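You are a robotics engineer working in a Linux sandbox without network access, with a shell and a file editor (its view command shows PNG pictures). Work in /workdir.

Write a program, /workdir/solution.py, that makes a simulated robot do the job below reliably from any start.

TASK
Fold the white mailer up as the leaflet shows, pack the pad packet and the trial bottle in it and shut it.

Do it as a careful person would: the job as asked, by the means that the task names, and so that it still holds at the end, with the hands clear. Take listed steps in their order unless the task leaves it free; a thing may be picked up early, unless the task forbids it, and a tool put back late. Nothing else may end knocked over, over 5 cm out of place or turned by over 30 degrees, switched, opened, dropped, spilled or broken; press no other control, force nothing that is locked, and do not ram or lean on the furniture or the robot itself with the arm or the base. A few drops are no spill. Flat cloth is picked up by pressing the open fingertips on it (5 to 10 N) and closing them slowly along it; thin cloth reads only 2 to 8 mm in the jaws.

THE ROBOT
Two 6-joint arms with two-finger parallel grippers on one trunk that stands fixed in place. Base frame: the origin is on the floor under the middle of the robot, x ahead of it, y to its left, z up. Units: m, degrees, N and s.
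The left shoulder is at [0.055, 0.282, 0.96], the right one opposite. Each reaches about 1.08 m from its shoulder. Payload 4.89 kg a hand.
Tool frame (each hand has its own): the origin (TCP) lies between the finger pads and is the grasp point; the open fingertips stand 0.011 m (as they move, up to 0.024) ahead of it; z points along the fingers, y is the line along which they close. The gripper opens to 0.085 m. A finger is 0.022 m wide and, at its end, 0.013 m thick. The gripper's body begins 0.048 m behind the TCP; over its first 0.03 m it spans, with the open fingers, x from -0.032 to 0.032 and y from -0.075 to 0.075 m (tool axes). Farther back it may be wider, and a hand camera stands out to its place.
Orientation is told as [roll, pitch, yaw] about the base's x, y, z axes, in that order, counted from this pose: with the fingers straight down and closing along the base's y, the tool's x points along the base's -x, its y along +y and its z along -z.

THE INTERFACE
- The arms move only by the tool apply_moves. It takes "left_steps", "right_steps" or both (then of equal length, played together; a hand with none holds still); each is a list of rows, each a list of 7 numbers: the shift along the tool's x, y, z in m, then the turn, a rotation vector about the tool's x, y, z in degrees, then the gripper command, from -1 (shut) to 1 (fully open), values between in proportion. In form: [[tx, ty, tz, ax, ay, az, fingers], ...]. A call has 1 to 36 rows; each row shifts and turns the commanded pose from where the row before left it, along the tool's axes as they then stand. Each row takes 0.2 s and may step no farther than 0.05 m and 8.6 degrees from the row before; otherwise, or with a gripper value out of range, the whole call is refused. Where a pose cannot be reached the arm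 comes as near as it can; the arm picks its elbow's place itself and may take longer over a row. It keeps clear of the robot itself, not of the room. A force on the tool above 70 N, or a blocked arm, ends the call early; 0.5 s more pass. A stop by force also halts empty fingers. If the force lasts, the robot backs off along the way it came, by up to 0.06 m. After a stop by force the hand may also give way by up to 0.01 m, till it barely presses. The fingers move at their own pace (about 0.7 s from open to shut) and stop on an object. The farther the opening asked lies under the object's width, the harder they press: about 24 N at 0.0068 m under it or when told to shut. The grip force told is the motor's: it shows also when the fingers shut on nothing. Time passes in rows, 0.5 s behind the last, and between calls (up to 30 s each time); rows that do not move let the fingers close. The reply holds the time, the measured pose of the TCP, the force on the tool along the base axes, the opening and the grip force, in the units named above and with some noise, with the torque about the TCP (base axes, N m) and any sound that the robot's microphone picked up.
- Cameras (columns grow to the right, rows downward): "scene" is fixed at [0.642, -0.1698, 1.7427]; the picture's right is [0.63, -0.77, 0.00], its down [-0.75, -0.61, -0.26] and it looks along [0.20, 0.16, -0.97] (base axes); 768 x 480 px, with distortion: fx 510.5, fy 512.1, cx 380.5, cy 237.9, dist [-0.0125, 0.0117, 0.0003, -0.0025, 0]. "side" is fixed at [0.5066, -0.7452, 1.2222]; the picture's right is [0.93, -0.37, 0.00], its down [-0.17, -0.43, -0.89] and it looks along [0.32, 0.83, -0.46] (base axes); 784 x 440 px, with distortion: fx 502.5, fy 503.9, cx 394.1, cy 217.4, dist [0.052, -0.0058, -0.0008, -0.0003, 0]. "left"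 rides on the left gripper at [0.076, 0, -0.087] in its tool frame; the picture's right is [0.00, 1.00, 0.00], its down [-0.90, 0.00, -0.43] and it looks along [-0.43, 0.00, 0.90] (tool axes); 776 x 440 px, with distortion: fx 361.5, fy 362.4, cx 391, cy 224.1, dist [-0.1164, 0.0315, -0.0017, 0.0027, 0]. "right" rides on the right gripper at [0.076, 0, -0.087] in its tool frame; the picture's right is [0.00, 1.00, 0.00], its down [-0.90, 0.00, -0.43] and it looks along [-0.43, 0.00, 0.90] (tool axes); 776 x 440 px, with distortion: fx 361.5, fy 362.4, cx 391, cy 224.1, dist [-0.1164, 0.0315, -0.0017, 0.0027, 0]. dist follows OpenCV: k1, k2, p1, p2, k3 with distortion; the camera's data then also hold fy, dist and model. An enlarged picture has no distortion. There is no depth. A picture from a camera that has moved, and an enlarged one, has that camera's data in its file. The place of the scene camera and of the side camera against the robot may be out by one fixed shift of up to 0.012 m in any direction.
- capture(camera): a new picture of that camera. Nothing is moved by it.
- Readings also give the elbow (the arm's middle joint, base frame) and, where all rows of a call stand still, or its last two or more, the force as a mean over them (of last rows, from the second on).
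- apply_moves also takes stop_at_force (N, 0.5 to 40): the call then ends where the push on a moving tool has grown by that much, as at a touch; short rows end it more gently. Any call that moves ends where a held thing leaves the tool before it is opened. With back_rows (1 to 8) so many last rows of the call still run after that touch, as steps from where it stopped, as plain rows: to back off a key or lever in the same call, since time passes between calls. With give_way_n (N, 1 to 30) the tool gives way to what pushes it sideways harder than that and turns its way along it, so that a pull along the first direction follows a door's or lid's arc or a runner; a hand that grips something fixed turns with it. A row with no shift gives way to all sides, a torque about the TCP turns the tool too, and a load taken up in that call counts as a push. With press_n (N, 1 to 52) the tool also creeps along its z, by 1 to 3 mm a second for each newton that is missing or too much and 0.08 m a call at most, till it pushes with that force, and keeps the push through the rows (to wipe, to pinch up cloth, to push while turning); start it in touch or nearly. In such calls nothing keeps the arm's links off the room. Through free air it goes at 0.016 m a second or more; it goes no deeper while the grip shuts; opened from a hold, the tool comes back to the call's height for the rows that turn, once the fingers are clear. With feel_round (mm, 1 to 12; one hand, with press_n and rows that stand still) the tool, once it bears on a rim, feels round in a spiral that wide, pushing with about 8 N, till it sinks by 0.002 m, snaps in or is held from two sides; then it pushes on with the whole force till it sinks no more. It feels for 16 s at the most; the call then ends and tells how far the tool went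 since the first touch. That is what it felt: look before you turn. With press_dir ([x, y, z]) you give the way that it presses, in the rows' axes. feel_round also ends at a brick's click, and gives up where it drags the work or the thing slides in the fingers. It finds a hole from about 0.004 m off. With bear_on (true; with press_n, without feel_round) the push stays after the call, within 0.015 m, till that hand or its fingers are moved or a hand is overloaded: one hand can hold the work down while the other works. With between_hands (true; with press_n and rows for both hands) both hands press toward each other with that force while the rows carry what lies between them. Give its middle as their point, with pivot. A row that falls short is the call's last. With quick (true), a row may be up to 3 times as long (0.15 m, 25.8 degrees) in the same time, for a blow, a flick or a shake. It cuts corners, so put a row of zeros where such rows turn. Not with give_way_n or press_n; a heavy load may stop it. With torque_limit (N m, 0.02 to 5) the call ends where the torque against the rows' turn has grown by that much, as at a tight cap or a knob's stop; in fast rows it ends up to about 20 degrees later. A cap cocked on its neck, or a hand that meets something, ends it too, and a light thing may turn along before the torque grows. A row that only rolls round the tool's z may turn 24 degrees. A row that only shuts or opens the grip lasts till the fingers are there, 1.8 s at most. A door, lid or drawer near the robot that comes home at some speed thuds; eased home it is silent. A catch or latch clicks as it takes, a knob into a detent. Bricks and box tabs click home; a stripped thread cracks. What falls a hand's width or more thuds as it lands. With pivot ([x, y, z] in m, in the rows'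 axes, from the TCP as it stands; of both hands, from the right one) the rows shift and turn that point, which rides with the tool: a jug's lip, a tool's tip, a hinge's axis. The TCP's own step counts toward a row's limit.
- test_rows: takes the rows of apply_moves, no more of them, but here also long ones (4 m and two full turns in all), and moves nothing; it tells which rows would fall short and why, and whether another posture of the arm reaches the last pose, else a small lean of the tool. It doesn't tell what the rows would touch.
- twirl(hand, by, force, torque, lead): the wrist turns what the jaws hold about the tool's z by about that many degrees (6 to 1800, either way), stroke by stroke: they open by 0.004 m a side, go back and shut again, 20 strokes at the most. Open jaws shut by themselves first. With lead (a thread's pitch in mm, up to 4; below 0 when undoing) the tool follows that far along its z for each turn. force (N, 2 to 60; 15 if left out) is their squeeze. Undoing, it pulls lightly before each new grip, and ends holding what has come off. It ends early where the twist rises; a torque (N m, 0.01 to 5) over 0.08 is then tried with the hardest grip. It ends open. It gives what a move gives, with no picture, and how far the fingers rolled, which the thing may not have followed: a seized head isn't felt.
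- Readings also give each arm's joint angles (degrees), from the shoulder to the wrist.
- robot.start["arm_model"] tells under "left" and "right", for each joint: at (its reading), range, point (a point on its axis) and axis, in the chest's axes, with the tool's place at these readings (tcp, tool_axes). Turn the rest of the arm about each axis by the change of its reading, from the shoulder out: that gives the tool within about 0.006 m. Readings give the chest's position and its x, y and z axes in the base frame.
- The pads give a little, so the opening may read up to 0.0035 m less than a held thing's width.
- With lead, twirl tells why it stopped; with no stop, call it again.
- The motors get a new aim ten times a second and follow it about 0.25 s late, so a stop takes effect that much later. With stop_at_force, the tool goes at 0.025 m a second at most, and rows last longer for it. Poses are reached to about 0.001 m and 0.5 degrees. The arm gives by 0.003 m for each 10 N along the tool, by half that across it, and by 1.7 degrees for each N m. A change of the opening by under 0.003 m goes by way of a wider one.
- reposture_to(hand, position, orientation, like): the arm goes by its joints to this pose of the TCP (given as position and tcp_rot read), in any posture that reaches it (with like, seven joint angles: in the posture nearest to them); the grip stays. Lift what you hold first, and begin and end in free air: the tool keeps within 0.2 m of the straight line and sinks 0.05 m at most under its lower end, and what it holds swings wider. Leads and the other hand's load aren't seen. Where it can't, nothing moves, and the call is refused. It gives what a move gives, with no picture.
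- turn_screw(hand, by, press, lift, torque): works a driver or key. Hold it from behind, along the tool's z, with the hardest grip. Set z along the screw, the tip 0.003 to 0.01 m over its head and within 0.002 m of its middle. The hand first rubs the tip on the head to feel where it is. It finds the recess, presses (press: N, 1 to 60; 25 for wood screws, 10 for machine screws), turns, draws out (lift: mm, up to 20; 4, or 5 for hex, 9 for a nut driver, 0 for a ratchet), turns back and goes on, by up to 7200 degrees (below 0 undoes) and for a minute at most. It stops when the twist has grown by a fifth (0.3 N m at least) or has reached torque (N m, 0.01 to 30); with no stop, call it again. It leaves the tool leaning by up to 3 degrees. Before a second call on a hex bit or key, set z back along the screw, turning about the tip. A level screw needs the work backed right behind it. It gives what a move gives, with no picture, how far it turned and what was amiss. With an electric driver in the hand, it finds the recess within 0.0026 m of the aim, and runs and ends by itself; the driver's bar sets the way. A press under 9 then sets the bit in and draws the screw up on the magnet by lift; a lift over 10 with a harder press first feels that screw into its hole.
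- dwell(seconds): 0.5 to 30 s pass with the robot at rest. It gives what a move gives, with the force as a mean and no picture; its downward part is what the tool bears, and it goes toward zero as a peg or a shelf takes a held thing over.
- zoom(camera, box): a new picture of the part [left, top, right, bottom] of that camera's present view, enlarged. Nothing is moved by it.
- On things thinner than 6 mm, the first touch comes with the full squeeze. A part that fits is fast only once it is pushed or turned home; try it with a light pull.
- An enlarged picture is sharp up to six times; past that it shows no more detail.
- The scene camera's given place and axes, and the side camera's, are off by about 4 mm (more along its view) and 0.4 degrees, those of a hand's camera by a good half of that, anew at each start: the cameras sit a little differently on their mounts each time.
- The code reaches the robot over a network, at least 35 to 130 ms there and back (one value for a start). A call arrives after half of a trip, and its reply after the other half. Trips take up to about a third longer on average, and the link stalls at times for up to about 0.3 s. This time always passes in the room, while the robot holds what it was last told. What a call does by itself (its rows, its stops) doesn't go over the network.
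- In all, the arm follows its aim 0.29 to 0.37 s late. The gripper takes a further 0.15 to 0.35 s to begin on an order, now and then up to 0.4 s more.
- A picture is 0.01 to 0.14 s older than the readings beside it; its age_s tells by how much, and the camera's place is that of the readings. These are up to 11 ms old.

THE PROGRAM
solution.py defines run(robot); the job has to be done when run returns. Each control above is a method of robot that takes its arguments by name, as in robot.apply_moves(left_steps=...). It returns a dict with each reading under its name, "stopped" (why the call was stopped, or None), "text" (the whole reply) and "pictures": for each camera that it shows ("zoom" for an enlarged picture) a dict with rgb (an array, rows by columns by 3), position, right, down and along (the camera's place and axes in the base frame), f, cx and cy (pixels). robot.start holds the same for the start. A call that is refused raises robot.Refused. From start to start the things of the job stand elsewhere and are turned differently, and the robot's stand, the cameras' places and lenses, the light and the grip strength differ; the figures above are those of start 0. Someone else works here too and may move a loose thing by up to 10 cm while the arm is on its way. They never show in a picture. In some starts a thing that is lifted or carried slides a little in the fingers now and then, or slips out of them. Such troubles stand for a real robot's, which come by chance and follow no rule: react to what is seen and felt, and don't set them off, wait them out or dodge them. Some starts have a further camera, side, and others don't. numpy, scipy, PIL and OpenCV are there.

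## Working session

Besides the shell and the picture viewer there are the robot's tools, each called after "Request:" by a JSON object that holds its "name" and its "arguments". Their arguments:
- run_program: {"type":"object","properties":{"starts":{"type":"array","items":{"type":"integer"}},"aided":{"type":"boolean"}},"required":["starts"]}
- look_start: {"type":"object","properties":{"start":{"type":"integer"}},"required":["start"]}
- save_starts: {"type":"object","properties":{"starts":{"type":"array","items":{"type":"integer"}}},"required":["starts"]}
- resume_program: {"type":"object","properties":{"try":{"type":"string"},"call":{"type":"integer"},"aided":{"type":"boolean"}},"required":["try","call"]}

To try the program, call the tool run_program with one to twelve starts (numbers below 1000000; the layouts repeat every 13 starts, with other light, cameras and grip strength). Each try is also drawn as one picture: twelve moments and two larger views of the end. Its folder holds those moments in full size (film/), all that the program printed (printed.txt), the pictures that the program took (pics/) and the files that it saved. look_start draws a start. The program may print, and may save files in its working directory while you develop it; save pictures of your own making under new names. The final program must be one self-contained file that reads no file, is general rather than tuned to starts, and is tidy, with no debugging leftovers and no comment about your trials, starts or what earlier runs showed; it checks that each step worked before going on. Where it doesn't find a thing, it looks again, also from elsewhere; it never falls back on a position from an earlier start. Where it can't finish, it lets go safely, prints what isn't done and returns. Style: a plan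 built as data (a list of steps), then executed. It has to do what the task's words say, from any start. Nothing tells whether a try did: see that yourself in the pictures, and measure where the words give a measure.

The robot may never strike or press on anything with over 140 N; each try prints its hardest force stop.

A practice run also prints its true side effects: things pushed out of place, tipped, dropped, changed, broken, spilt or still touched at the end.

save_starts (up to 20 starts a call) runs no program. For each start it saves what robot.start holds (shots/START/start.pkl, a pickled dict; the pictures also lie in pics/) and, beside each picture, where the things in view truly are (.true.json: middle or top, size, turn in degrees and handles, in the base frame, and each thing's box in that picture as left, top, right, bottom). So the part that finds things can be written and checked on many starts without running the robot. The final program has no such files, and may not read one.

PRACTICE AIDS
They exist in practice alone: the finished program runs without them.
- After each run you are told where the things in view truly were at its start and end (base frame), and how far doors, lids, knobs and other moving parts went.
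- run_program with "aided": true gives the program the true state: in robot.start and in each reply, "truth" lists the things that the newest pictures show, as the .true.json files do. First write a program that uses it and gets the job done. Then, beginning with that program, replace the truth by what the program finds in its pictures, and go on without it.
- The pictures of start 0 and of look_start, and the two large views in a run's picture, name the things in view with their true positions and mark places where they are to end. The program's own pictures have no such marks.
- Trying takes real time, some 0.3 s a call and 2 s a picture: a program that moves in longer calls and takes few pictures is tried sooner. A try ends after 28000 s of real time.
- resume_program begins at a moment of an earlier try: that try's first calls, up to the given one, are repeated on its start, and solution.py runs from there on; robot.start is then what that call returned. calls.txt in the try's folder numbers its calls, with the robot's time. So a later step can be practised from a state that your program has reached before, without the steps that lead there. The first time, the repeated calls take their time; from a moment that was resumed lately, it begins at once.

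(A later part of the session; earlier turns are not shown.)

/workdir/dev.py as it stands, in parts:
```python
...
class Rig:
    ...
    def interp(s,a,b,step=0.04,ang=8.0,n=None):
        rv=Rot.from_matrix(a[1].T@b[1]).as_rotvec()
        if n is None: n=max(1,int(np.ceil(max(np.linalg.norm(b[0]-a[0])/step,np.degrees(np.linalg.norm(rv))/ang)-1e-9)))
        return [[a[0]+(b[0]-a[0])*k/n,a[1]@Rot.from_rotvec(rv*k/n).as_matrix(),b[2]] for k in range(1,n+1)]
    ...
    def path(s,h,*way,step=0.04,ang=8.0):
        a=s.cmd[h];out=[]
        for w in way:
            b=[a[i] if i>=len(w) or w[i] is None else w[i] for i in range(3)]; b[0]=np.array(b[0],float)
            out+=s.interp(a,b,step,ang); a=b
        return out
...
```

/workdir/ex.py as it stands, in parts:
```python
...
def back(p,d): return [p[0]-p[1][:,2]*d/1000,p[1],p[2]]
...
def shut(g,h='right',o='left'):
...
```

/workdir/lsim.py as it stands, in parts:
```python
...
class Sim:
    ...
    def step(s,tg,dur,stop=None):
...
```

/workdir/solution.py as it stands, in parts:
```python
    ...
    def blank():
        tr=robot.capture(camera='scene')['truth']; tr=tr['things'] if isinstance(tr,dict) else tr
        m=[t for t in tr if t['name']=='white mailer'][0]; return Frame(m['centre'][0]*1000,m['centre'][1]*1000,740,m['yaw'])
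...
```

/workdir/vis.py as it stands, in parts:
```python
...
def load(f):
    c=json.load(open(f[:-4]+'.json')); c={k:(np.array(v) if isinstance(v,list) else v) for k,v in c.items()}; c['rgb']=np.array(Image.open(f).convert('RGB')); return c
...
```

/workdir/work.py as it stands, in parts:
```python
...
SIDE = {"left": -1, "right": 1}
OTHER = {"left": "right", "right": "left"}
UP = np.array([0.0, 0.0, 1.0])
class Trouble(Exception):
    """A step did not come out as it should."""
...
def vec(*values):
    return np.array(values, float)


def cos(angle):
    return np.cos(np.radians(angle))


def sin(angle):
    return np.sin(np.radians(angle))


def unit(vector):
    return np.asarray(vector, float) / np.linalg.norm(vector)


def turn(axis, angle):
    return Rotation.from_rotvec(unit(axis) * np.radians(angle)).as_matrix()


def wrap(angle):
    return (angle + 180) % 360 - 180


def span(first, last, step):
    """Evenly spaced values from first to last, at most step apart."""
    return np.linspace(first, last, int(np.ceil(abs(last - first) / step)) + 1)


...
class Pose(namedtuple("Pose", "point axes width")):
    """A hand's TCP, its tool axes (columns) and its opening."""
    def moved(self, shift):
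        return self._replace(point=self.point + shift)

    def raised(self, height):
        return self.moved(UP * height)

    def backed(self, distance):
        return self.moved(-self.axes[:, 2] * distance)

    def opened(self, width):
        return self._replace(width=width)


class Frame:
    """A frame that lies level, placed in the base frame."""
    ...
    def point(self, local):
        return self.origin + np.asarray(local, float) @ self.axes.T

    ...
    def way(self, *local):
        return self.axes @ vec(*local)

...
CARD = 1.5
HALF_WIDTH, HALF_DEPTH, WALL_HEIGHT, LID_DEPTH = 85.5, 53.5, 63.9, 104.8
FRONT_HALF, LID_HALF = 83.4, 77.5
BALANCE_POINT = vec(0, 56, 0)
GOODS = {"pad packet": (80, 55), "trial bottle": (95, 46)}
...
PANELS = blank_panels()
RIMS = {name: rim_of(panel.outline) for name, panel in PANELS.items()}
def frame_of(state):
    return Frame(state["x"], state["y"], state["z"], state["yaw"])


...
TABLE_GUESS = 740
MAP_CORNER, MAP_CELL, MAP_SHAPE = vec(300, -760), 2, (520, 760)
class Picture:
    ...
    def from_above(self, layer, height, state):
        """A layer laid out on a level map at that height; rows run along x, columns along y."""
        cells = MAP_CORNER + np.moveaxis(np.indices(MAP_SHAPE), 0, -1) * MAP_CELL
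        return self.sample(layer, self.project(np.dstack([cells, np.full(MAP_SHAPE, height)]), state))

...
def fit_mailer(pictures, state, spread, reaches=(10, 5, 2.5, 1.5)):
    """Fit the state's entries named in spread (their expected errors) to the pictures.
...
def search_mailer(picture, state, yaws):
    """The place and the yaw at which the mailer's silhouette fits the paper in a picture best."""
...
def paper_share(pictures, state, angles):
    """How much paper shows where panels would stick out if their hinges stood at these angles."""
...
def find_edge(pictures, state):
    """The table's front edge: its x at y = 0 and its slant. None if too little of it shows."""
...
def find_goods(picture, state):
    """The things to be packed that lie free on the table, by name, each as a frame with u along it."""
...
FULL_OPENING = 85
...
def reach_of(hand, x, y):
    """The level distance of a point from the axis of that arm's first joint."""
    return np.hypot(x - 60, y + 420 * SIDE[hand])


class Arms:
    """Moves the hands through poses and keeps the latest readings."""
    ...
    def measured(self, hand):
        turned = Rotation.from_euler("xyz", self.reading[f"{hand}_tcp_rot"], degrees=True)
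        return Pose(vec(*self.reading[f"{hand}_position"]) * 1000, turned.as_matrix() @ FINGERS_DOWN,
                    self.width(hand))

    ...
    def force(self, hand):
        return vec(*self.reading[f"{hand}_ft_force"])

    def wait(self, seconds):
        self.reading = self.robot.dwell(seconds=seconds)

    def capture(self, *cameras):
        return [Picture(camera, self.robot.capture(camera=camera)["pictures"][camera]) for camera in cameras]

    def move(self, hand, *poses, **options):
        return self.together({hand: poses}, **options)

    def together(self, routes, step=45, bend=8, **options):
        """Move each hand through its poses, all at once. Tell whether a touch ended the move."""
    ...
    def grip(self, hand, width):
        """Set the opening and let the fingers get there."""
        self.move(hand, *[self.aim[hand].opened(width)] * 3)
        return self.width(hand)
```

```bash
cd /workdir
cat > src/d_align.py <<'E'
# ---------------------------------------------------------------- laying the blank ready

WORK_DEPTH = 64


def pressing_spots():
    """Points (u, v, 0) well inside the blank."""
    card = np.zeros((600, 600), np.uint8)
    for panel in PANELS.values():
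        cv2.fillPoly(card, [np.round(np.array(panel.outline)[:, ::-1] + 300).astype(np.int32)], 1)
    room = cv2.distanceTransform(cv2.morphologyEx(card, cv2.MORPH_CLOSE, np.ones((3, 3))), cv2.DIST_L2, 5)
    return np.array([(u, v, 0) for u in range(-175, 176, 25) for v in range(-80, 246, 25)
                     if room[u + 300, v + 300] > 28])


def plan_drag(blank, bench, obstacles):
    """Plan one drag of the blank toward the bench's frame, by a fingertip of each hand pressed on it.

    Gives the two fingertips' paths as complex numbers in the bench's frame, or None.
    """
    def flat(points):
        local = bench.local(points)
        return local[..., 0] + 1j * local[..., 1]

    def reachable(hand, points):
        x, y, _ = np.moveaxis(bench.point(np.stack([points.real, points.imag, 0 * points.real], -1)), -1, 0)
        return ((reach_of(hand, x, y) < 890) & (points.imag > 25 - WORK_DEPTH)).all(0)

    middle = flat(blank.point(BALANCE_POINT))
    spots = flat(blank.point(pressing_spots())) - middle
    rim = flat(blank.point(np.concatenate([points[::4] for points, _ in RIMS.values()]))) - middle
    whole_turn, whole_shift = wrap(bench.yaw - blank.yaw), BALANCE_POINT[1] * 1j - middle
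    turns = {np.clip(whole_turn, -limit, limit) for limit in (90, 75, 60, 45, 30, 15, 0)}
    choices = [(angle, whole_shift * share) for angle in turns for share in (1, 0.6, 0.3, 0)]
    for angle, shift in sorted(choices, key=lambda choice: -2 * abs(choice[0]) - abs(choice[1]))[:-1]:
        shares = np.linspace(0, 1, 2 + int(abs(angle) / 6 + abs(shift) / 25))[:, None]
        spin, place = np.exp(1j * np.radians(angle) * shares), middle + shift * shares
        swept, paths = place + spin * rim, place + spin * spots
        gaps = [abs(swept - flat(obstacle)).min(1) for obstacle in obstacles] + [490 - WORK_DEPTH - swept.imag.max(1)]
        if any(gap.min() < min(70, gap[0] - 1) for gap in gaps):
            continue
        left, right = paths[:, reachable("left", paths), None], paths[:, None, reachable("right", paths)]
        slant = abs(np.angle(right - left, deg=True)).max(0)
        apart = abs(right - left)[0]
        cost = abs((left + right)[0] / 2 - middle) + abs(apart - 230) / 2 + slant
        cost[(slant > 48) | (apart < 200)] = np.inf
        if np.isfinite(cost).any():
            i, j = np.unravel_index(cost.argmin(), cost.shape)
            return left[:, i, 0], right[:, 0, j]
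    return None


E
cat src/*.py > work.py
cat > tmp/t4.py <<'E'
import sys,time; sys.path.insert(0,'/workdir')
from work import *
L=[(729,-36,-55,590),(768,-103,-130,590),(828,-17,51,590),(757,-59,-69,590),(749,106,-92,590),(802,-90,42,642),(787,79,-67,590),(730,-14,-75,590),(748,-65,-50,590),(786,-57,-117,640),(854,-95,80,688),(741,19,-62,590),(801,-44,-2,590)]
rng=np.random.default_rng(0)
for k in range(int(sys.argv[1])):
    e=rng.uniform(585,700); yaw=rng.uniform(-180,180); b=vec(e+rng.uniform(70,280),rng.uniform(-130,130),0)-turn(UP,yaw)@BALANCE_POINT
    L.append((b[0],b[1],yaw,e))
for i,(x,y,yaw,e) in enumerate(L):
    B=Frame(e+64,0,740,-90); F=Frame(x,y,740,yaw); out=[]; t=time.time()
    obs=[B.point((s*420,100,0)) for s in(-1,1)]
    for k in range(9):
        o=B.local(F.origin)
        if abs(wrap(B.yaw-F.yaw))<=3 and abs(o[0])<25 and abs(o[1])<8: break
        w=plan_drag(F,B,obs)
        if w is None: out.append('NONE'); break
        l,r=w; a=np.angle((r-l)[-1]/(r-l)[0],deg=True)*0.9; m=(l+r)/2; p=B.point((m[0].real,m[0].imag,0)); d=(m[-1]-m[0])*0.8
        F=Frame(*(p+B.way(d.real,d.imag,0)+turn(UP,a)@(F.origin-p)),F.yaw+a)
        out.append((round(a),round(abs(d))))
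    if i<13 or 'NONE' in out or len(out)>5: print(i,round(e),round(wrap(-90-yaw)),out,np.round(B.local(F.point(BALANCE_POINT))[:2]),round(wrap(B.yaw-F.yaw)),'%.1f'%(time.time()-t))
E
python3 tmp/t4.py 200
```

```text
0 590 -35 [(-32, 60), (-3, 11)] [ 0. 59.] 0 0.0
1 590 40 [(36, 131), (4, 27)] [ 5. 60.] 0 0.0
2 590 -141 [(-81, 59), (-54, 26), (-5, 4)] [-0. 57.] -1 0.0
3 590 -21 [(-19, 90), (-2, 18)] [ 2. 60.] 0 0.0
4 590 2 [(2, 113), (0, 23)] [-4. 60.] 0 0.0
5 642 -132 [(-81, 29), (-46, 15), (-5, 2)] [ 0. 56.] -1 0.0
6 590 -23 [(-21, 133), (-2, 26)] [-4. 61.] 0 0.0
7 590 -15 [(-13, 59), (-1, 12)] [-0. 59.] 0 0.0
8 590 -40 [(-36, 78), (-4, 15)] [ 1. 59.] 0 0.0
9 640 27 [(24, 91), (2, 18)] [ 3. 59.] 0 0.0
10 688 -170 [(-81, 81), (-68, 32), (-19, 9)] [ 1. 57.] -2 0.0
11 590 -28 [(-25, 78), (-3, 15)] [-2. 59.] 0 0.0
12 590 -88 [(-79, 32), (-8, 8)] [ 0. 58.] -1 0.0
52 694 44 ['NONE'] [115. 188.] 44 0.0
187 672 -67 ['NONE'] [ 19. 212.] -67 0.0
```

```bash
cd /workdir && cat > src/e_poses.py <<'E'
# ---------------------------------------------------------------- poses at the mailer

FRONT = (0, -1, 0)
RIDGE = 6.5
LID_OPEN, LID_HALFWAY, LID_AJAR = 95, 45, 27


def outward(hand):
    return SIDE[hand], 0, 0


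def watch_pose(box, hand, v=0):
    """Above and beside the mailer, from where the hand's camera shows all of it."""
    return box.pose((SIDE[hand] * 185, v, 245), camera=outward(hand), width=FULL_OPENING)


def front_wall_pose(box, hand, roll=0, elevation=90, u=52):
    """Pinching the front wall, with the base rolled up about its back crease."""
    s = SIDE[hand]
    crease = vec(s * u, HALF_DEPTH * (1 - 2 * cos(roll)), CARD / 2 + 2 * HALF_DEPTH * sin(roll))
    wall = vec(0, -cos(elevation), sin(elevation))
    return box.pose(crease + 30 * wall, -wall * cos(20) - vec(s * sin(20), 0, 0), outward(hand))


def back_ear_pose(box, hand, angle):
    """A fingertip low behind a back ear folded by angle, the hand leaning clear of the lid."""
    def by_angle(*values):
        return np.interp(angle, (0, 60, 100, 160), values)

    s, twist = SIDE[hand], by_angle(0, 25, 70, 90)
    ear, behind = vec(s * cos(angle), -sin(angle), 0), vec(s * sin(angle), cos(angle), 0)
    tip = (vec(s * FRONT_HALF, HALF_DEPTH, by_angle(16, 14, 10, 7))
           + by_angle(40, 38, 35, 33) * ear + by_angle(14, 14, 13, 12) * behind)
    along = -s * by_angle(0.85, 0.8, 0.45, 0.2), by_angle(0, 0.05, 0.25, 0.36), -1
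    return box.pose(tip, along, (s * cos(twist), -sin(twist), 0))


def front_ear_pose(box, hand, angle):
    """A fingertip behind a front ear folded by angle."""
    s = SIDE[hand]
    ear, behind = vec(s * cos(angle), sin(angle), 0), vec(s * sin(angle), -cos(angle), 0)
    room = CARD / 2 + 11 * abs(behind[1]) + 13 * abs(behind[0])
    return box.pose(vec(s * FRONT_HALF, -HALF_DEPTH, 22) + 33 * ear + room * behind, (-s * 0.15, 0, -1))


def standing_lid_pose(box, hand, angle, u):
    """A fingertip behind the wing of a lid that stands in line with the back wall at angle."""
    s = SIDE[hand]
    return box.pose((s * u, HALF_DEPTH + 125 * cos(angle) + 9, 125 * sin(angle)), (-s * 1.2, -0.1, -1), outward(hand))


def inner_finger_pose(box, hand, u, z, lean, width, v=-4, pitch=0):
    """At a side wall, by the tip of the finger nearer the middle; the hand leans outward."""
    s = SIDE[hand]
    across = vec(s * cos(lean), 0, -sin(lean))
    return box.pose(vec(s * u, v, z) + across * width / 2, (-s * sin(lean), pitch, -cos(lean)), width=width)


def outer_finger_pose(box, hand, z, lean, width):
    """At a side wall, with the outer finger's tip on the upright wall's face."""
    return inner_finger_pose(box, hand, 86.3 - width * cos(lean), z + width * sin(lean), lean, width)


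def astride_pose(box, hand, u, z, lean):
    """At a side wall: the inner fingertip at u and z, the outer one keeping the wall upright."""
    return inner_finger_pose(box, hand, u, z, lean, (86.3 - u) / cos(lean))


class Lid:
    """The lid raised by angle from shut; the back wall leans back a little under an open lid."""

    def __init__(self, box, angle):
        wall = np.interp(angle, (55, LID_OPEN), (89, 84))
        self.box, self.angle = box, angle
        self.hinge = vec(0, HALF_DEPTH + WALL_HEIGHT * cos(wall), CARD / 2 + WALL_HEIGHT * sin(wall))
        self.along, self.inward = vec(0, -cos(angle), sin(angle)), vec(0, -sin(angle), -cos(angle))

    def point(self, u, along, inward=0):
        return self.hinge + vec(u, 0, 0) + along * self.along + inward * self.inward

    def wing_pose(self, hand, fold, lever=30, along=72):
        """A fingertip on the outside of a wing folded by that angle."""
        s = SIDE[hand]
        wing = vec(s * cos(fold), 0, 0) + sin(fold) * self.inward
        outside = vec(s * sin(fold), 0, 0) - cos(fold) * self.inward
        room = CARD / 2 + np.interp(fold, (0, 45, 90, 130), (13, 7, 2, 5))
        tip = self.point(s * LID_HALF, along) + lever * wing + room * outside - 6 * UP
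        return self.box.pose(tip, (-s * cos(20), 0, -sin(20)), UP)

    def pinch_pose(self, hand, width=5.5, u=56, along=55, gap=0):
        """The jaws round the lid's side, one pad at gap from its outer face."""
        side = vec(*outward(hand))
        across = sin(3) * side + cos(3) * self.inward
        fingers = cos(35) * (sin(3) * self.inward - cos(3) * side) - sin(35) * self.along
        tip = self.point(SIDE[hand] * u, along, -CARD / 2 - gap) + across * width / 2
        return self.box.pose(tip, fingers, self.along, width)

    def flap_pose(self, hand, fold):
        """A fingertip's rounded corner on the outside of the flap folded by that angle."""
        slope, lean = self.angle - fold, np.interp(fold, (0, 40), (0, 30))
        flap, outside = vec(0, -cos(slope), sin(slope)), vec(0, sin(slope), cos(slope))
        tip = self.point(SIDE[hand] * 10, LID_DEPTH) + 27 * flap + (5 + CARD / 2) * outside
        return self.box.pose(tip, (0, sin(lean), -cos(lean)), offset=(np.interp(fold, (0, 40), (6, -6)), 0, -5))

    def press_pose(self, hand):
        """A fingertip's rounded corner on top of the lid."""
        return self.box.pose(self.point(SIDE[hand] * 5, 85, -5 - CARD / 2), offset=(6, 0, -5))


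E
cat > src/f_job.py <<'E'
# ---------------------------------------------------------------- the job

PLACE_SPREAD = {"x": 12, "y": 12, "yaw": 4}
MOUNT_SPREAD = {(camera, i): (shift if i < 3 else tilt) for i in range(6)
                for camera, shift, tilt in (("scene", 8, 0.4), ("left", 2, 0.25), ("right", 2, 0.25))}
GOOD_FIT = 0.55
GRIP_HEIGHT = 10.5


def require(condition, complaint):
    if not condition:
        raise Trouble(complaint)


class Job:
    """The steps of the job. The state holds what is known of the mailer and the cameras."""

    def __init__(self, robot):
        self.arms = Arms(robot)
        self.state = {"x": 0, "y": 0, "z": TABLE_GUESS, "yaw": 0}
        self.bench = None
        self.goods = {}
        self.packed = {}

    @property
    def box(self):
        return frame_of(self.state)

    # Looking

    def overview(self, x=480):
        """Draw both hands back out of the scene camera's view, and take pictures."""
        room = Frame(x, 0, self.state["z"], -90)
        self.arms.together({hand: [self.risen(hand), room.pose((s * 420, 0, 320), width=FULL_OPENING)]
                            for hand, s in SIDE.items()})
        return self.arms.capture("scene", *SIDE)

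    def risen(self, hand):
        """The hand's pose lifted to above all that stands on the table."""
        aim = self.arms.aim[hand]
        return aim.raised(max(0, self.state["z"] + 255 - aim.point[2]))

    def locate(self, pictures, spread, yaws):
        """Update the mailer's place from pictures, searching all over them if it has moved."""
        state, fit = fit_mailer(pictures, self.state, spread)
        for picture in pictures:
            if fit < GOOD_FIT:
                state, fit = fit_mailer(pictures, search_mailer(picture, self.state, yaws), spread, (16, 8, 4, 2))
        if fit >= GOOD_FIT:
            self.state = state
        return fit >= GOOD_FIT

    def look(self, *hands, hinges=()):
        """Find the mailer anew with the scene camera and these hands' cameras; gives the pictures."""
        spread = {**PLACE_SPREAD, **{name: 8 for name in hinges}}
        for v in (0, -70):
            self.arms.together({hand: [watch_pose(self.box if self.state.get("front wall") else self.bench, hand, v)]
                                for hand in hands})
            pictures = self.arms.capture("scene", *hands)
            if self.locate(pictures, spread, self.state["yaw"] + span(-60, 60, 3)):
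                return pictures
        raise Trouble("the mailer is not seen in the shape it should have")

    def survey(self):
        """Find the blank and the table's edge."""
        for x in (480, 600):
            pictures = self.overview(x)
            if self.locate(pictures, {**PLACE_SPREAD, **MOUNT_SPREAD, "z": 10}, span(-180, 177, 3)):
                if self.find_bench(pictures):
                    return
        raise Trouble("the blank or the table's edge is not seen")

    def find_bench(self, pictures):
        """Set the frame in which the blank is to lie, with its front wall out over the table's edge."""
        edge = find_edge(pictures, self.state)
        if edge:
            self.bench = Frame(edge[0] + WORK_DEPTH, 0, self.state["z"], edge[1] - 90)
        return bool(edge)

    def calibrate(self):
        """Feel the table's height, then fit the cameras' mounting errors to several views of the blank."""
        arms = self.arms
        self.look(*SIDE)
        spots = [spot for spot in self.box.point(pressing_spots()) if self.bench.local(spot)[1] > 50 - WORK_DEPTH]
        spot = min(spots, key=lambda spot: reach_of("left", *spot[:2]))
        touch = self.bench.pose(self.bench.local(spot), camera=outward("left"))
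        arms.move("left", touch.raised(60), touch.raised(12))
        arms.move("left", *[touch.raised(12)] * 12, press_n=4)
        require(arms.force("left")[2] > 2, "the table is not felt under the blank")
        self.state["z"] += (arms.measured("left").point - touch.point)[2] - CARD
        views = [lambda hand: self.bench.pose((SIDE[hand] * 160, 20, 130), width=FULL_OPENING),
                 lambda hand: watch_pose(self.bench, hand, 60),
                 lambda hand: self.bench.pose((SIDE[hand] * 330, -80, 320), width=FULL_OPENING)]
        arms.move("left", touch.raised(130))
        sights = []
        for view in views:
            arms.together({hand: [view(hand)] for hand in SIDE})
            sights.append(arms.capture(*SIDE))
        pictures = arms.capture("scene") + sum(sights, [])
        self.state = {key: value for key, value in self.state.items() if key not in MOUNT_SPREAD}
        require(self.locate(pictures, {**PLACE_SPREAD, **MOUNT_SPREAD}, span(-180, 177, 3)), "the blank is lost")
        require(self.find_bench(sights[1]) or self.find_bench(pictures), "the table's edge is lost")

    # The things to be packed

    def find(self, name):
        """Look for a thing on the table, from other places too if need be; gives the last pictures."""
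        for x in (None, 480, 600):
            pictures = self.overview(x) if x else self.arms.capture("scene")
            for picture in pictures:
                seen = find_goods(picture, self.state)
                if name in seen:
                    self.goods[name] = seen[name]
                    return pictures
        raise Trouble(f"the {name} is not seen")

    def hand_for(self, name):
        return "left" if self.goods[name].origin[1] > self.box.origin[1] else "right"

    def grasp_way(self, name):
        """The fingers' direction for a grasp: straight down, or leaning out where that is too far."""
        hand, (x, y, _) = self.hand_for(name), self.goods[name].origin
        lean = np.clip((reach_of(hand, x, y) - 885) / 4.5, 0, 30)
        return sin(lean) * unit((x - 60, y + 420 * SIDE[hand], 0)) - cos(lean) * UP

    def pick(self, name):
        """Grasp a thing across its middle and lift it; gives the hand and the pose it grasped in."""
        arms, width = self.arms, GOODS[name][1]
        for _ in range(5):
            hand, thing = self.hand_for(name), self.goods[name]
            grasp = self.grasp_pose(name)
            arms.move(hand, self.risen(hand), grasp.raised(235).opened(FULL_OPENING),
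                      grasp.raised(60).opened(FULL_OPENING))
            seen = find_goods(arms.capture(hand)[0], self.state)
            if name not in seen:
                self.overview()
                self.find(name)
                continue
            self.goods[name] = seen[name]
            if np.linalg.norm(seen[name].origin - thing.origin) > 20:
                continue
            grasp = self.grasp_pose(name)
            arms.move(hand, grasp.raised(25).opened(FULL_OPENING))
            if not arms.move(hand, grasp.opened(FULL_OPENING), step=8, stop_at_force=8):
                arms.grip(hand, 0)
                arms.move(hand, grasp.raised(25).opened(0))
                if abs(arms.width(hand) - width) < 5:
                    return hand, grasp
                arms.move(hand, grasp.opened(0), step=8, stop_at_force=8)
                arms.grip(hand, FULL_OPENING)
        raise Trouble(f"the {name} is not grasped")

    def grasp_pose(self, name):
        thing = self.goods[name]
        camera = min((1, 0, 0), (-1, 0, 0), key=lambda end: thing.way(*end)[0])
        return thing.pose(UP * GRIP_HEIGHT, self.grasp_way(name) @ thing.axes, camera, GOODS[name][1])

    def set_down(self, hand, name, pose):
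        """Lower the held thing to the pose and let go. If it meets something early, keep hold and tell."""
        arms = self.arms
        arms.move(hand, pose.raised(14).opened(0), step=20)
        arms.move(hand, pose.raised(-1).opened(0), step=4, stop_at_force=5)
        arms.grip(hand, GOODS[name][1] + 6)
        arms.move(hand, arms.aim[hand].raised(110))

    def in_the_way(self, name):
        place = self.goods[name].origin
        return (abs(self.bench.local(place)[0]) < 340 or self.grasp_way(name)[2] > -1
                or np.linalg.norm(place - self.box.point(BALANCE_POINT)) < 320)

    def put_aside(self, name):
        """Move a thing to a free spot at the side if it is in the way of the blank or hard to reach."""
        for _ in range(3):
            pictures = self.overview()
            self.find(name)
            if not self.in_the_way(name):
                return
            spot = self.free_spot(name, pictures)
            hand, grasp = self.pick(name)
            thing = self.goods[name]
            spot = Frame(*spot, thing.yaw + wrap(2 * (self.bench.yaw + 90 - thing.yaw)) / 2)
            pose = Pose(spot.point(thing.local(grasp.point)), spot.axes @ thing.axes.T @ grasp.axes, 0)
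            self.arms.move(hand, grasp.raised(35).opened(0), pose.raised(35), step=30)
            self.set_down(hand, name, pose)
        raise Trouble(f"the {name} is still in the way")

    def free_spot(self, name, pictures):
        """The nearest spot of bare table on the thing's side that is out of the way and easy to reach."""
        hand, place = self.hand_for(name), self.goods[name].origin
        bare = np.max([picture.from_above(picture.brown, self.state["z"], self.state) for picture in pictures], 0)
        cv2.circle(bare, tuple(int(i) for i in (place[:2] - MAP_CORNER)[::-1] / MAP_CELL), 70 // MAP_CELL, 1, -1)
        room = cv2.distanceTransform((cv2.medianBlur(bare, 5) > 0.5).astype(np.uint8), cv2.DIST_L2, 5) * MAP_CELL
        spots = [self.bench.point((SIDE[hand] * u, v, 0)) for u in range(380, 520, 20) for v in range(40, 260, 20)]
        spots = [spot for spot in spots if room[tuple(((spot[:2] - MAP_CORNER) / MAP_CELL).astype(int))] > 75
                 and reach_of(hand, *spot[:2]) < 860 and np.linalg.norm(spot - self.box.point(BALANCE_POINT)) > 345]
        require(spots, f"there is no free spot for the {name}")
        return min(spots, key=lambda spot: np.linalg.norm(spot - place))

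    def pack(self, name):
        """Lay a thing lengthwise from front to back in its half of the open box."""
        arms, width = self.arms, GOODS[name][1]
        self.look(*SIDE, hinges=["back wall"])
        self.find(name)
        hand, grasp = self.pick(name)
        s = -sum(self.packed.values()) or SIDE[hand]
        pose = self.box.pose((s * (61 - width / 2), 3, CARD + GRIP_HEIGHT + width / 2 * sin(9)),
                             (s * sin(9), 0, -cos(9)), width=width).opened(0)
        beside = pose.moved(self.box.way(SIDE[hand] * 190, 0, 0))
        arms.move(hand, grasp.raised(40).opened(0), beside.raised(85), pose.raised(85), step=30)
        require(abs(arms.width(hand) - width) < 5, f"the {name} has slipped out")
        self.set_down(hand, name, pose)
        arms.move(hand, beside.raised(130))
        self.packed[name] = s

    # The blank

    def align(self):
        """Drag the blank until it lies square, with its front wall out over the table's edge."""
        arms, bench = self.arms, self.bench
        for _ in range(12):
            self.look(*SIDE)
            u, v, _ = bench.local(self.box.origin)
            if abs(u) < 25 and abs(v) < 6 and abs(wrap(self.box.yaw - bench.yaw)) < 2.5:
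                return
            paths = plan_drag(self.box, bench, [thing.origin for thing in self.goods.values()])
            require(paths, "the blank lies where it can't be dragged")
            line = paths[1] - paths[0]
            poses = {hand: [bench.pose((tip.real, tip.imag, -4), camera=vec(way.real, way.imag, 0) * SIDE[hand])
                            for tip, way in zip(path, line)] for hand, path in zip(SIDE, paths)}
            arms.together({hand: [poses[hand][0].raised(60), poses[hand][0].raised(10)] for hand in SIDE})
            arms.together({hand: poses[hand][:1] for hand in SIDE}, step=4)
            arms.together(poses, step=30)
            arms.together({hand: [poses[hand][-1].raised(60)] for hand in SIDE})
        raise Trouble("the blank does not come to lie square")

    def pinch_front_wall(self):
        """The right hand takes the flat front wall where it sticks out over the edge."""
        arms = self.arms
        for _ in range(3):
            self.align()
            pinch = front_wall_pose(self.box, "right", elevation=20).opened(56)
            ready = pinch.moved(self.box.way(0, -60, 0))
            arms.move("right", ready.raised(100), ready)
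            arms.move("right", pinch, step=20)
            if 0.8 < arms.grip("right", 0) < 4:
                return
            arms.grip("right", 56)
            arms.move("right", ready, ready.raised(100))
        raise Trouble("the front wall is not grasped")

    def raise_walls(self):
        """Roll the base over onto the pinned lid and back. That creases the back wall, which then
        stands by itself, and leaves the front wall upright in the right hand."""
        arms, box = self.arms, self.box
        pin = box.pose((-62, 195, 3), (0.6, 0.12, -1), outward("left"), offset=(6, 0, -5))
        arms.move("left", pin.raised(60), pin.raised(8))
        arms.move("left", pin, step=4)
        over = [front_wall_pose(box, "right", roll, min(88, 20 + 0.75 * roll)) for roll in span(0, 135, 5.5)]
        arms.move("right", *over[:21])
        arms.move("left", pin.raised(30), pin.moved(box.way(-220, -40, 85)))
        arms.move("right", *over[21:], *[front_wall_pose(box, "right", roll, 88) for roll in span(135, 147, 2)])
        arms.wait(3)
        arms.move("right", *[front_wall_pose(box, "right", roll, np.interp(roll, (0, 70, 120), (90, 50, 88)))
                             for roll in span(147, 0, 5)])
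        arms.wait(0.6)
        arms.move("right", arms.aim["right"].raised(np.clip((arms.force("right")[2] - 1) / 3.4, 0, 4)))
        self.check_pinch("right")
        self.state.update({"front wall": 90, "back wall": 68})
        self.look("left", hinges=["back wall"])
        require(self.state["back wall"] > 50, "the back wall does not stand")

    def check_pinch(self, hand):
        require(0.8 < self.arms.width(hand) < 4, "the front wall has slipped out of the fingers")

    def stays_folded(self, hand, folded, sprung):
        """Look whether hinges stand as folded rather than as sprung back."""
        self.state.update(folded)
        pictures = self.look(hand, hinges=["back wall"])
        return paper_share(pictures, self.state, sprung) < 0.5

    def fold_back_ear(self, hand):
        """Sweep the ear far round, so that it springs back to square; then nudge the lid upright."""
        arms, s = self.arms, SIDE[hand]
        for _ in range(2):
            box = self.box
            behind = back_ear_pose(box, hand, 0).moved(box.way(0, 28, 0))
            beside = behind.moved(box.way(s * 40, 0, 0))
            arms.move(hand, beside.moved(box.way(s * 50, -40, 160)), beside.raised(100), beside, behind)
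            arms.move(hand, *[back_ear_pose(box, hand, angle) for angle in span(0, 163, 10)], step=15)
            arms.move(hand, *[back_ear_pose(box, hand, angle) for angle in span(163, 70, 12)],
                      back_ear_pose(box, hand, 70).backed(60), step=20)
            arms.move(hand, standing_lid_pose(box, hand, 100, 185))
            if self.state["back wall"] < 80:
                arms.move(hand, standing_lid_pose(box, hand, 60, 185), standing_lid_pose(box, hand, 60, 120))
                arms.move(hand, standing_lid_pose(box, hand, 97, 120), step=15)
                arms.move(hand, standing_lid_pose(box, hand, 70, 120), standing_lid_pose(box, hand, 70, 185))
            if self.stays_folded(hand, {f"{hand} back ear": 84, "back wall": 85}, {f"{hand} back ear": 10}):
                return
        raise Trouble(f"the {hand} back ear does not stay folded")

    def fold_front_ear(self, hand):
        """Sweep the ear far round, so that it springs back to square."""
        arms = self.arms
        for _ in range(2):
            box = self.box
            arms.move(hand, front_ear_pose(box, hand, -20).raised(110),
                      *[front_ear_pose(box, hand, angle) for angle in span(-20, 163, 12)])
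            arms.move(hand, *[front_ear_pose(box, hand, angle) for angle in span(163, 110, 12)],
                      front_ear_pose(box, hand, 110).raised(90), step=20)
            arms.move(hand, arms.aim[hand].moved(box.way(SIDE[hand] * 110, 0, 40)))
            if self.stays_folded(hand, {f"{hand} front ear": 85}, {f"{hand} front ear": 10}):
                return
        raise Trouble(f"the {hand} front ear does not stay folded")

    def slide_box(self, hand, depth):
        """The hand that holds the front wall slides the box until its middle is that far from the edge."""
        shift = self.bench.way(0, depth - WORK_DEPTH - self.bench.local(self.box.origin)[1], 0)
        self.arms.move(hand, self.arms.aim[hand].moved(shift), step=6)
        self.check_pinch(hand)
        self.state["x"] += shift[0]
        self.state["y"] += shift[1]

    def fold_side(self, hand):
        """Lift a side panel from under its corner, fold it over the ears and press its tabs home."""
        arms, box = self.arms, self.box

        def finger(*values):
            return inner_finger_pose(box, hand, *values)

        under = finger(245, -24, 48, 0, -47, 0.45)
        arms.move(hand, under.raised(150), under.raised(45))
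        require(not arms.move(hand, under, step=6, stop_at_force=8), "the table's edge is in the way")
        arms.move(hand, finger(202, -24, 48, 0, -47, 0.45), step=20)
        arms.move(hand, finger(200, -10, 48, 0, -46, 0.45), finger(198, 16, 48, 0, -43, 0.3),
                  finger(194, 38, 48, 0, -28, 0.1), finger(182, 58, 45, 0), step=8)
        arms.move(hand, *[finger(178 - 0.6 * w, 62 + 0.55 * w, 45 + w / 5.6, w) for w in span(0, 56, 7)], step=12)
        arms.move(hand, finger(115, 103, 55, 56), finger(85, 104, 55, 56),
                  outer_finger_pose(box, hand, 50, 55, 56), step=8)
        arms.move(hand, *[astride_pose(box, hand, *values)
                          for values in ((56, 80, 48), (56, 63, 30), (58, 50, 12), (62, 42, 0))], step=5, bend=5)
        arms.move(hand, outer_finger_pose(box, hand, 42, 0, 30), outer_finger_pose(box, hand, 13, 0, 30), step=8)
        arms.heard = ""
        squeeze = outer_finger_pose(box, hand, 13, 0, RIDGE).opened(3)
        arms.move(hand, *[outer_finger_pose(box, hand, 13, 0, w) for w in (24, 20, 16, 13, 10)], *[squeeze] * 3)
        arms.move(hand, squeeze.raised(-16), step=2)
        locked = "click" in arms.heard
        loose = squeeze.raised(-8)
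        arms.move(hand, *[loose.opened(10)] * 3, *[loose.opened(24)] * 2, loose.opened(24).raised(80))
        arms.move(hand, arms.aim[hand].moved(box.way(SIDE[hand] * 110, 0, 40)))
        require(locked, f"the {hand} side wall's tabs did not click home")
        walls = [f"{hand} {name}" for name in ("outer wall", "wall top", "inner wall", "front ear", "back ear")]
        require(self.stays_folded(hand, dict.fromkeys(walls, 90), dict(zip(walls, (50, 30, 40)))),
                f"the {hand} side wall has sprung open")

    def hand_over(self, giver):
        """The other hand takes over the front wall."""
        arms, taker = self.arms, OTHER[giver]
        pinch = front_wall_pose(self.box, taker, u=48).opened(30)
        arms.move(taker, pinch.backed(90).moved(self.box.way(SIDE[taker] * 80, 0, 40)), pinch.backed(70))
        arms.move(taker, pinch, step=20)
        arms.grip(taker, 0)
        self.check_pinch(taker)
        self.let_go(giver)
        self.look(giver, hinges=["back wall"])

    def let_go(self, hand):
        """Open a pinch on a wall and draw the hand up and out to the side."""
        arms = self.arms
        arms.grip(hand, 30)
        clear = arms.aim[hand].backed(70)
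        arms.move(hand, clear, clear.moved(self.box.way(SIDE[hand] * 120, 0, 60)))

    # The lid

    def take_lid(self):
        """While the left hand holds the box, the right one folds its wing flat and pinches it to the lid."""
        arms = self.arms
        self.look(*SIDE, hinges=["back wall"])
        box, lid = self.box, Lid(self.box, LID_OPEN)
        hold = box.pose((-83, -22, 36), (0, sin(30), -cos(30)), width=RIDGE).opened(30)
        arms.move("left", hold.backed(60).moved(box.way(-100, -20, 70)), hold.backed(60))
        arms.move("left", hold, step=20)
        require(4 < arms.grip("left", 2) < 10, "the left side wall is not grasped")
        sweep = [lid.wing_pose("right", fold, 36, 62) for fold in (*span(-25, 115, 10), *span(115, 55, 12))]
        arms.move("right", sweep[0].backed(90))
        arms.move("right", *sweep, sweep[-1].backed(60), step=20)
        arms.move("right", lid.pinch_pose("right", 36, 125, 90, 6))
        arms.move("right", lid.pinch_pose("right", 36, 70, 62, 3), lid.pinch_pose("right", 36), step=10)
        arms.move("right", *[lid.pinch_pose("right", width) for width in (30, 24, 18, 13, 9, 5.5)])
        require(3 < arms.grip("right", 0) < 8, "the lid and its right wing are not grasped")
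        self.let_go("left")

    def lower_lid(self, first, last, left_pose):
        """The right hand lowers the lid while the left hand keeps its pose on it."""
        lids = [Lid(self.box, angle) for angle in span(first, last, 3)]
        self.arms.together({"right": [lid.pinch_pose("right").opened(0) for lid in lids],
                            "left": [left_pose(lid) for lid in lids]})
        require(3 < self.arms.width("right") < 8, "the lid has slipped out of the fingers")

    def tuck_wings(self):
        """Hold the left wing folded in until the lowered lid has both wings inside the side walls."""
        arms, lid = self.arms, Lid(self.box, LID_OPEN)
        sweep = [lid.wing_pose("left", fold) for fold in span(-25, 100, 10)]
        arms.move("left", sweep[0].backed(70))
        arms.move("left", *sweep, step=20)
        self.lower_lid(LID_OPEN, LID_HALFWAY, lambda lid: lid.wing_pose("left", 100))
        held = arms.aim["left"]
        arms.move("left", held.backed(7), held.backed(14), held.backed(20), held.backed(80))

    def tuck_flap(self):
        """Hold the flap folded under until the lowered lid has it inside the front wall."""
        arms, lid = self.arms, Lid(self.box, LID_HALFWAY)
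        sweep = [lid.flap_pose("left", fold) for fold in span(-15, 120, 8)]
        arms.move("left", sweep[0].moved(self.box.way(-130, 0, 60)), sweep[0].raised(50))
        arms.move("left", *sweep, step=15)
        self.lower_lid(LID_HALFWAY, LID_AJAR, lambda lid: lid.flap_pose("left", 120))
        free = Lid(self.box, LID_AJAR).flap_pose("left", 85)
        arms.move("left", free, free.raised(60), step=12)

    def press_lid(self):
        """The left hand takes the lid over from the right one and presses it down."""
        arms, box, lid = self.arms, self.box, Lid(self.box, LID_AJAR)
        arms.move("left", lid.press_pose("left").raised(25))
        arms.move("left", lid.press_pose("left"), step=6)
        loose = lid.pinch_pose("right", 11, gap=1.5)
        arms.move("right", *[loose] * 3, loose.backed(50), step=6)
        arms.move("right", loose.backed(120))
        arms.move("left", *[Lid(box, angle).press_pose("left") for angle in span(LID_AJAR, -3, 3)], stop_at_force=12)
        arms.move("left", arms.aim["left"].raised(100))
        self.state.update({"lid": 95, "flap": 85, "left wing": 90, "right wing": 90})
        self.look(*SIDE, hinges=["back wall", "lid"])

    def square_up(self):
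        """Press the front and the back wall toward each other, which seats the lid."""
        arms, box = self.arms, self.box

        def finger(hand, v):
            s = SIDE[hand]
            return box.pose((0, s * v, 52), (-s * 0.5, 0, -1), (0, s, 0))

        arms.together({hand: [finger(hand, 85).backed(170), finger(hand, 85).raised(70), finger(hand, 85)]
                       for hand in SIDE})
        arms.together({"left": [finger("left", 65.5)], "right": [finger("right", 72)]}, step=4)
        arms.move("right", finger("right", 62), step=2)
        arms.together({hand: [finger(hand, 85), finger(hand, 85).backed(200)] for hand in SIDE})
        self.state.update({"back wall": 90, "lid": 90, "flap": 90})
        self.look(*SIDE, hinges=["back wall", "lid"])

    def withdraw(self):
        self.overview()


E
cat > src/g_plan.py <<'E'
# ---------------------------------------------------------------- the plan

PLAN = [
    ("find the blank and the table's edge", Job.survey),
    ("calibrate the cameras", Job.calibrate),
    *[(f"put the {name} out of the way", Job.put_aside, name) for name in GOODS],
    ("lay the blank ready and grasp its front wall", Job.pinch_front_wall),
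    ("raise the front and back walls", Job.raise_walls),
    ("fold the left back ear in", Job.fold_back_ear, "left"),
    ("fold the left front ear in", Job.fold_front_ear, "left"),
    ("draw the box to the table's edge", Job.slide_box, "right", 19),
    ("fold and lock the left side wall", Job.fold_side, "left"),
    ("change hands", Job.hand_over, "right"),
    ("fold the right back ear in", Job.fold_back_ear, "right"),
    ("fold the right front ear in", Job.fold_front_ear, "right"),
    ("fold and lock the right side wall", Job.fold_side, "right"),
    ("slide the box onto the table", Job.slide_box, "left", 95),
    ("let go of the box", Job.let_go, "left"),
    *[(f"pack the {name}", Job.pack, name) for name in GOODS],
    ("take hold of the lid", Job.take_lid),
    ("tuck the wings in", Job.tuck_wings),
    ("tuck the flap in", Job.tuck_flap),
    ("press the lid shut", Job.press_lid),
    ("square the box up", Job.square_up),
    ("take the hands away", Job.withdraw),
]


def run(robot):
    job = Job(robot)
    for number, (task, step, *arguments) in enumerate(PLAN):
        try:
            step(job, *arguments)
        except (Trouble, robot.Refused) as trouble:
            print(f"Could not {task}: {trouble}.")
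            print("Not done:", "; ".join(entry[0] for entry in PLAN[number:]))
            return
    print("The mailer is folded, packed and shut.")
E
cat > harness.py <<'E'
# dev harness, appended to the program in dev builds
import sys as _sys, time as _time, pickle as _pk, glob as _glob, os as _os, traceback as _tb
_sys.path.insert(0,'/workdir')
np.set_printoptions(suppress=True,precision=1,legacy='1.25')
_SH={'left':'L','right':'R','front':'F','back':'B','outer':'o','inner':'i','wall':'w','top':'t','ear':'e','lid':'lid','wing':'wg','tuck':'tuck','flap':''}
class _Spy:
    def __init__(s,r): s.r=r; s.start=r.start; s.Refused=r.Refused; s.T={}; s.n=0; s.t=r.start['t']
    def __getattr__(s,k):
        def f(**kw):
            r=getattr(s.r,k)(**kw); s.n+=1; s.t=r.get('t',s.t)
            tr=r.get('truth') or []
            if isinstance(tr,dict): tr=tr['things']
            if k=='capture':
                for t in tr: s.T[t['name']]=t
            if r.get('stopped'): print('   stop',s.n,r['stopped'][:110])
            if r.get('heard'): print('   heard',s.n,r['heard'])
            for q in r:
                if 'reach' in q: print('   ',q,r[q])
            if k=='apply_moves' and not r.get('stopped') and 'press_n' not in kw:
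                F=[np.array(r[h+'_ft_force']) for h in SIDE]
                if max(map(np.linalg.norm,F))>14: print('   force',s.n,*F)
            return r
        return f
def _angles(T):
    return ' '.join(''.join(_SH[w] for w in n.split()[2:])+'=%.0f'%T[n]['now'] for n in sorted(T) if abs(T[n].get('now',0))>1.5)
def run(robot,stop=globals().get('STOP',99)):
    from dev import Kin
    spy=_Spy(robot); job=Job(spy); first=0; g=globals()
    st=_pk.load(open('/workdir/shots/0/start.pkl','rb')); kin={h:Kin(st,h) for h in SIDE}
    key=lambda r:np.r_[r['left_position'],r['right_position'],r['t']/3000]
    if robot.start['t']>0:
        S=[_pk.load(open(f,'rb')) for f in sorted(_glob.glob('/workdir/states2/*.pkl'),key=_os.path.getmtime)[::-1]]
        k,first,d,aim,n=min(S,key=lambda s:round(np.linalg.norm(s[0]-key(robot.start))/0.0002))
        print('resume at',first,np.linalg.norm(k-key(robot.start)))
        first=[p[0] for p in PLAN].index(first); spy.n=n
        job.__dict__.update({a:_load(b) for a,b in d.items()}); job.arms.aim={h:Pose(*p) for h,p in aim.items()}
    send=Arms.send
    def checked(self,paths,options):
        for h,p in paths.items():
            q=np.delete(self.reading[h+'_joint angles'],2)
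            for j,b in enumerate(p):
                q,e=kin[h].ik(b.point/1000,b.axes,q)
                pts=kin[h].fk(q)[2][3:]; edge=(job.bench.origin[0]-64)/1000 if job.bench else .59
                c=np.hypot(np.maximum(0,edge-pts[:,0]),np.maximum(0,pts[:,2]-0.74)).min()
                if c<0.08: raise RuntimeError('WRIST LOW %s row %d c=%.3f'%(h,j,c))
                if e>0.004: raise RuntimeError('UNREACH %s row %d %s %s e=%.3f'%(h,j,b.point,q,e))
        return send(self,paths,options)
    Arms.send=checked
    fm,ps,fg=fit_mailer,paper_share,find_goods
    def fit(pics,state,spread,*a):
        s,q=fm(pics,state,spread,*a); m=spy.T.get('white mailer'); F=frame_of(s)
        err=(np.r_[-F.local(np.array(m['centre'])*1000)[:2],wrap(s['yaw']-m['yaw'])],'tilt',m['tilt']) if m else ''
        print('   fit #%d q=%.2f'%(spy.n,q),np.array([s[k] for k in('x','y','z','yaw')]),{k:round(s[k]) for k in spread if k in PANELS},'err',*err,'|',_angles(spy.T)); 
        return s,q
    def share(*a): r=ps(*a); print('   share %.2f'%r,a[2]); return r
    def goods(p,s):
        r=fg(p,s)
        for n,f in r.items():
            t=spy.T.get(n)
            print('   saw',p.camera,n,f.origin[:2],*((((f.origin-np.array(t['centre'])*1000)@turn(UP,t['yaw']))[:2],round(wrap(2*(f.yaw-t['yaw']))/2,1)) if t else ()))
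        return r
    g.update(fit_mailer=fit,paper_share=share,find_goods=goods)
    t0=_time.time()
    for i,(task,step,*args) in list(enumerate(PLAN))[first:stop]:
        job.arms.wait(0.5); r=job.arms.reading
        _pk.dump((key(r),task,{a:_save(b) for a,b in job.__dict__.items() if a!='arms'},{h:tuple(p) for h,p in job.arms.aim.items()},spy.n),open('/workdir/states2/%d_%d_%f.pkl'%(i,spy.n,_time.time()),'wb'))
        print('== %d %s  call %d t=%.0f real=%.0f'%(i,task,spy.n,spy.t,_time.time()-t0),'drift',*[job.box.local(job.box.origin+job.arms.measured(h).point-job.arms.aim[h].point) for h in SIDE],'w %.1f %.1f'%(job.arms.width('left'),job.arms.width('right')))
        try: step(job,*args)
        except Exception as e:
            print('FAILED',repr(e)); _tb.print_exc(file=_sys.stdout)
            for c in('scene','left','right'): spy.capture(camera=c)
            print(_angles(spy.T)); return
    print('END',_angles(spy.T),{n:job.box.local(np.array(spy.T[n]['centre'])*1000) for n in GOODS if n in spy.T})
def _save(b):
    if isinstance(b,Frame): return ('F',*b.origin,b.yaw)
    if isinstance(b,dict): return {k:_save(v) for k,v in b.items()}
    return b
def _load(b):
    if isinstance(b,tuple) and b and b[0]=='F': return Frame(*b[1:])
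    if isinstance(b,dict): return {k:_load(v) for k,v in b.items()}
    return b
E
mkdir -p states2
cat > mk.sh <<'E'
#!/bin/sh
# mk.sh final | dev [stop]
cd /workdir; cat src/*.py > work.py; cp work.py solution.py
if [ "$1" = dev ]; then echo "STOP=${2:-99}" >> solution.py; cat harness.py >> solution.py; fi
python3 -m pyflakes work.py 2>/dev/null; python3 -c "import work"
E
chmod +x mk.sh; ./mk.sh dev 6; python3 -c "import numpy; print(numpy.__version__)"
```

```text
2.3.5
```

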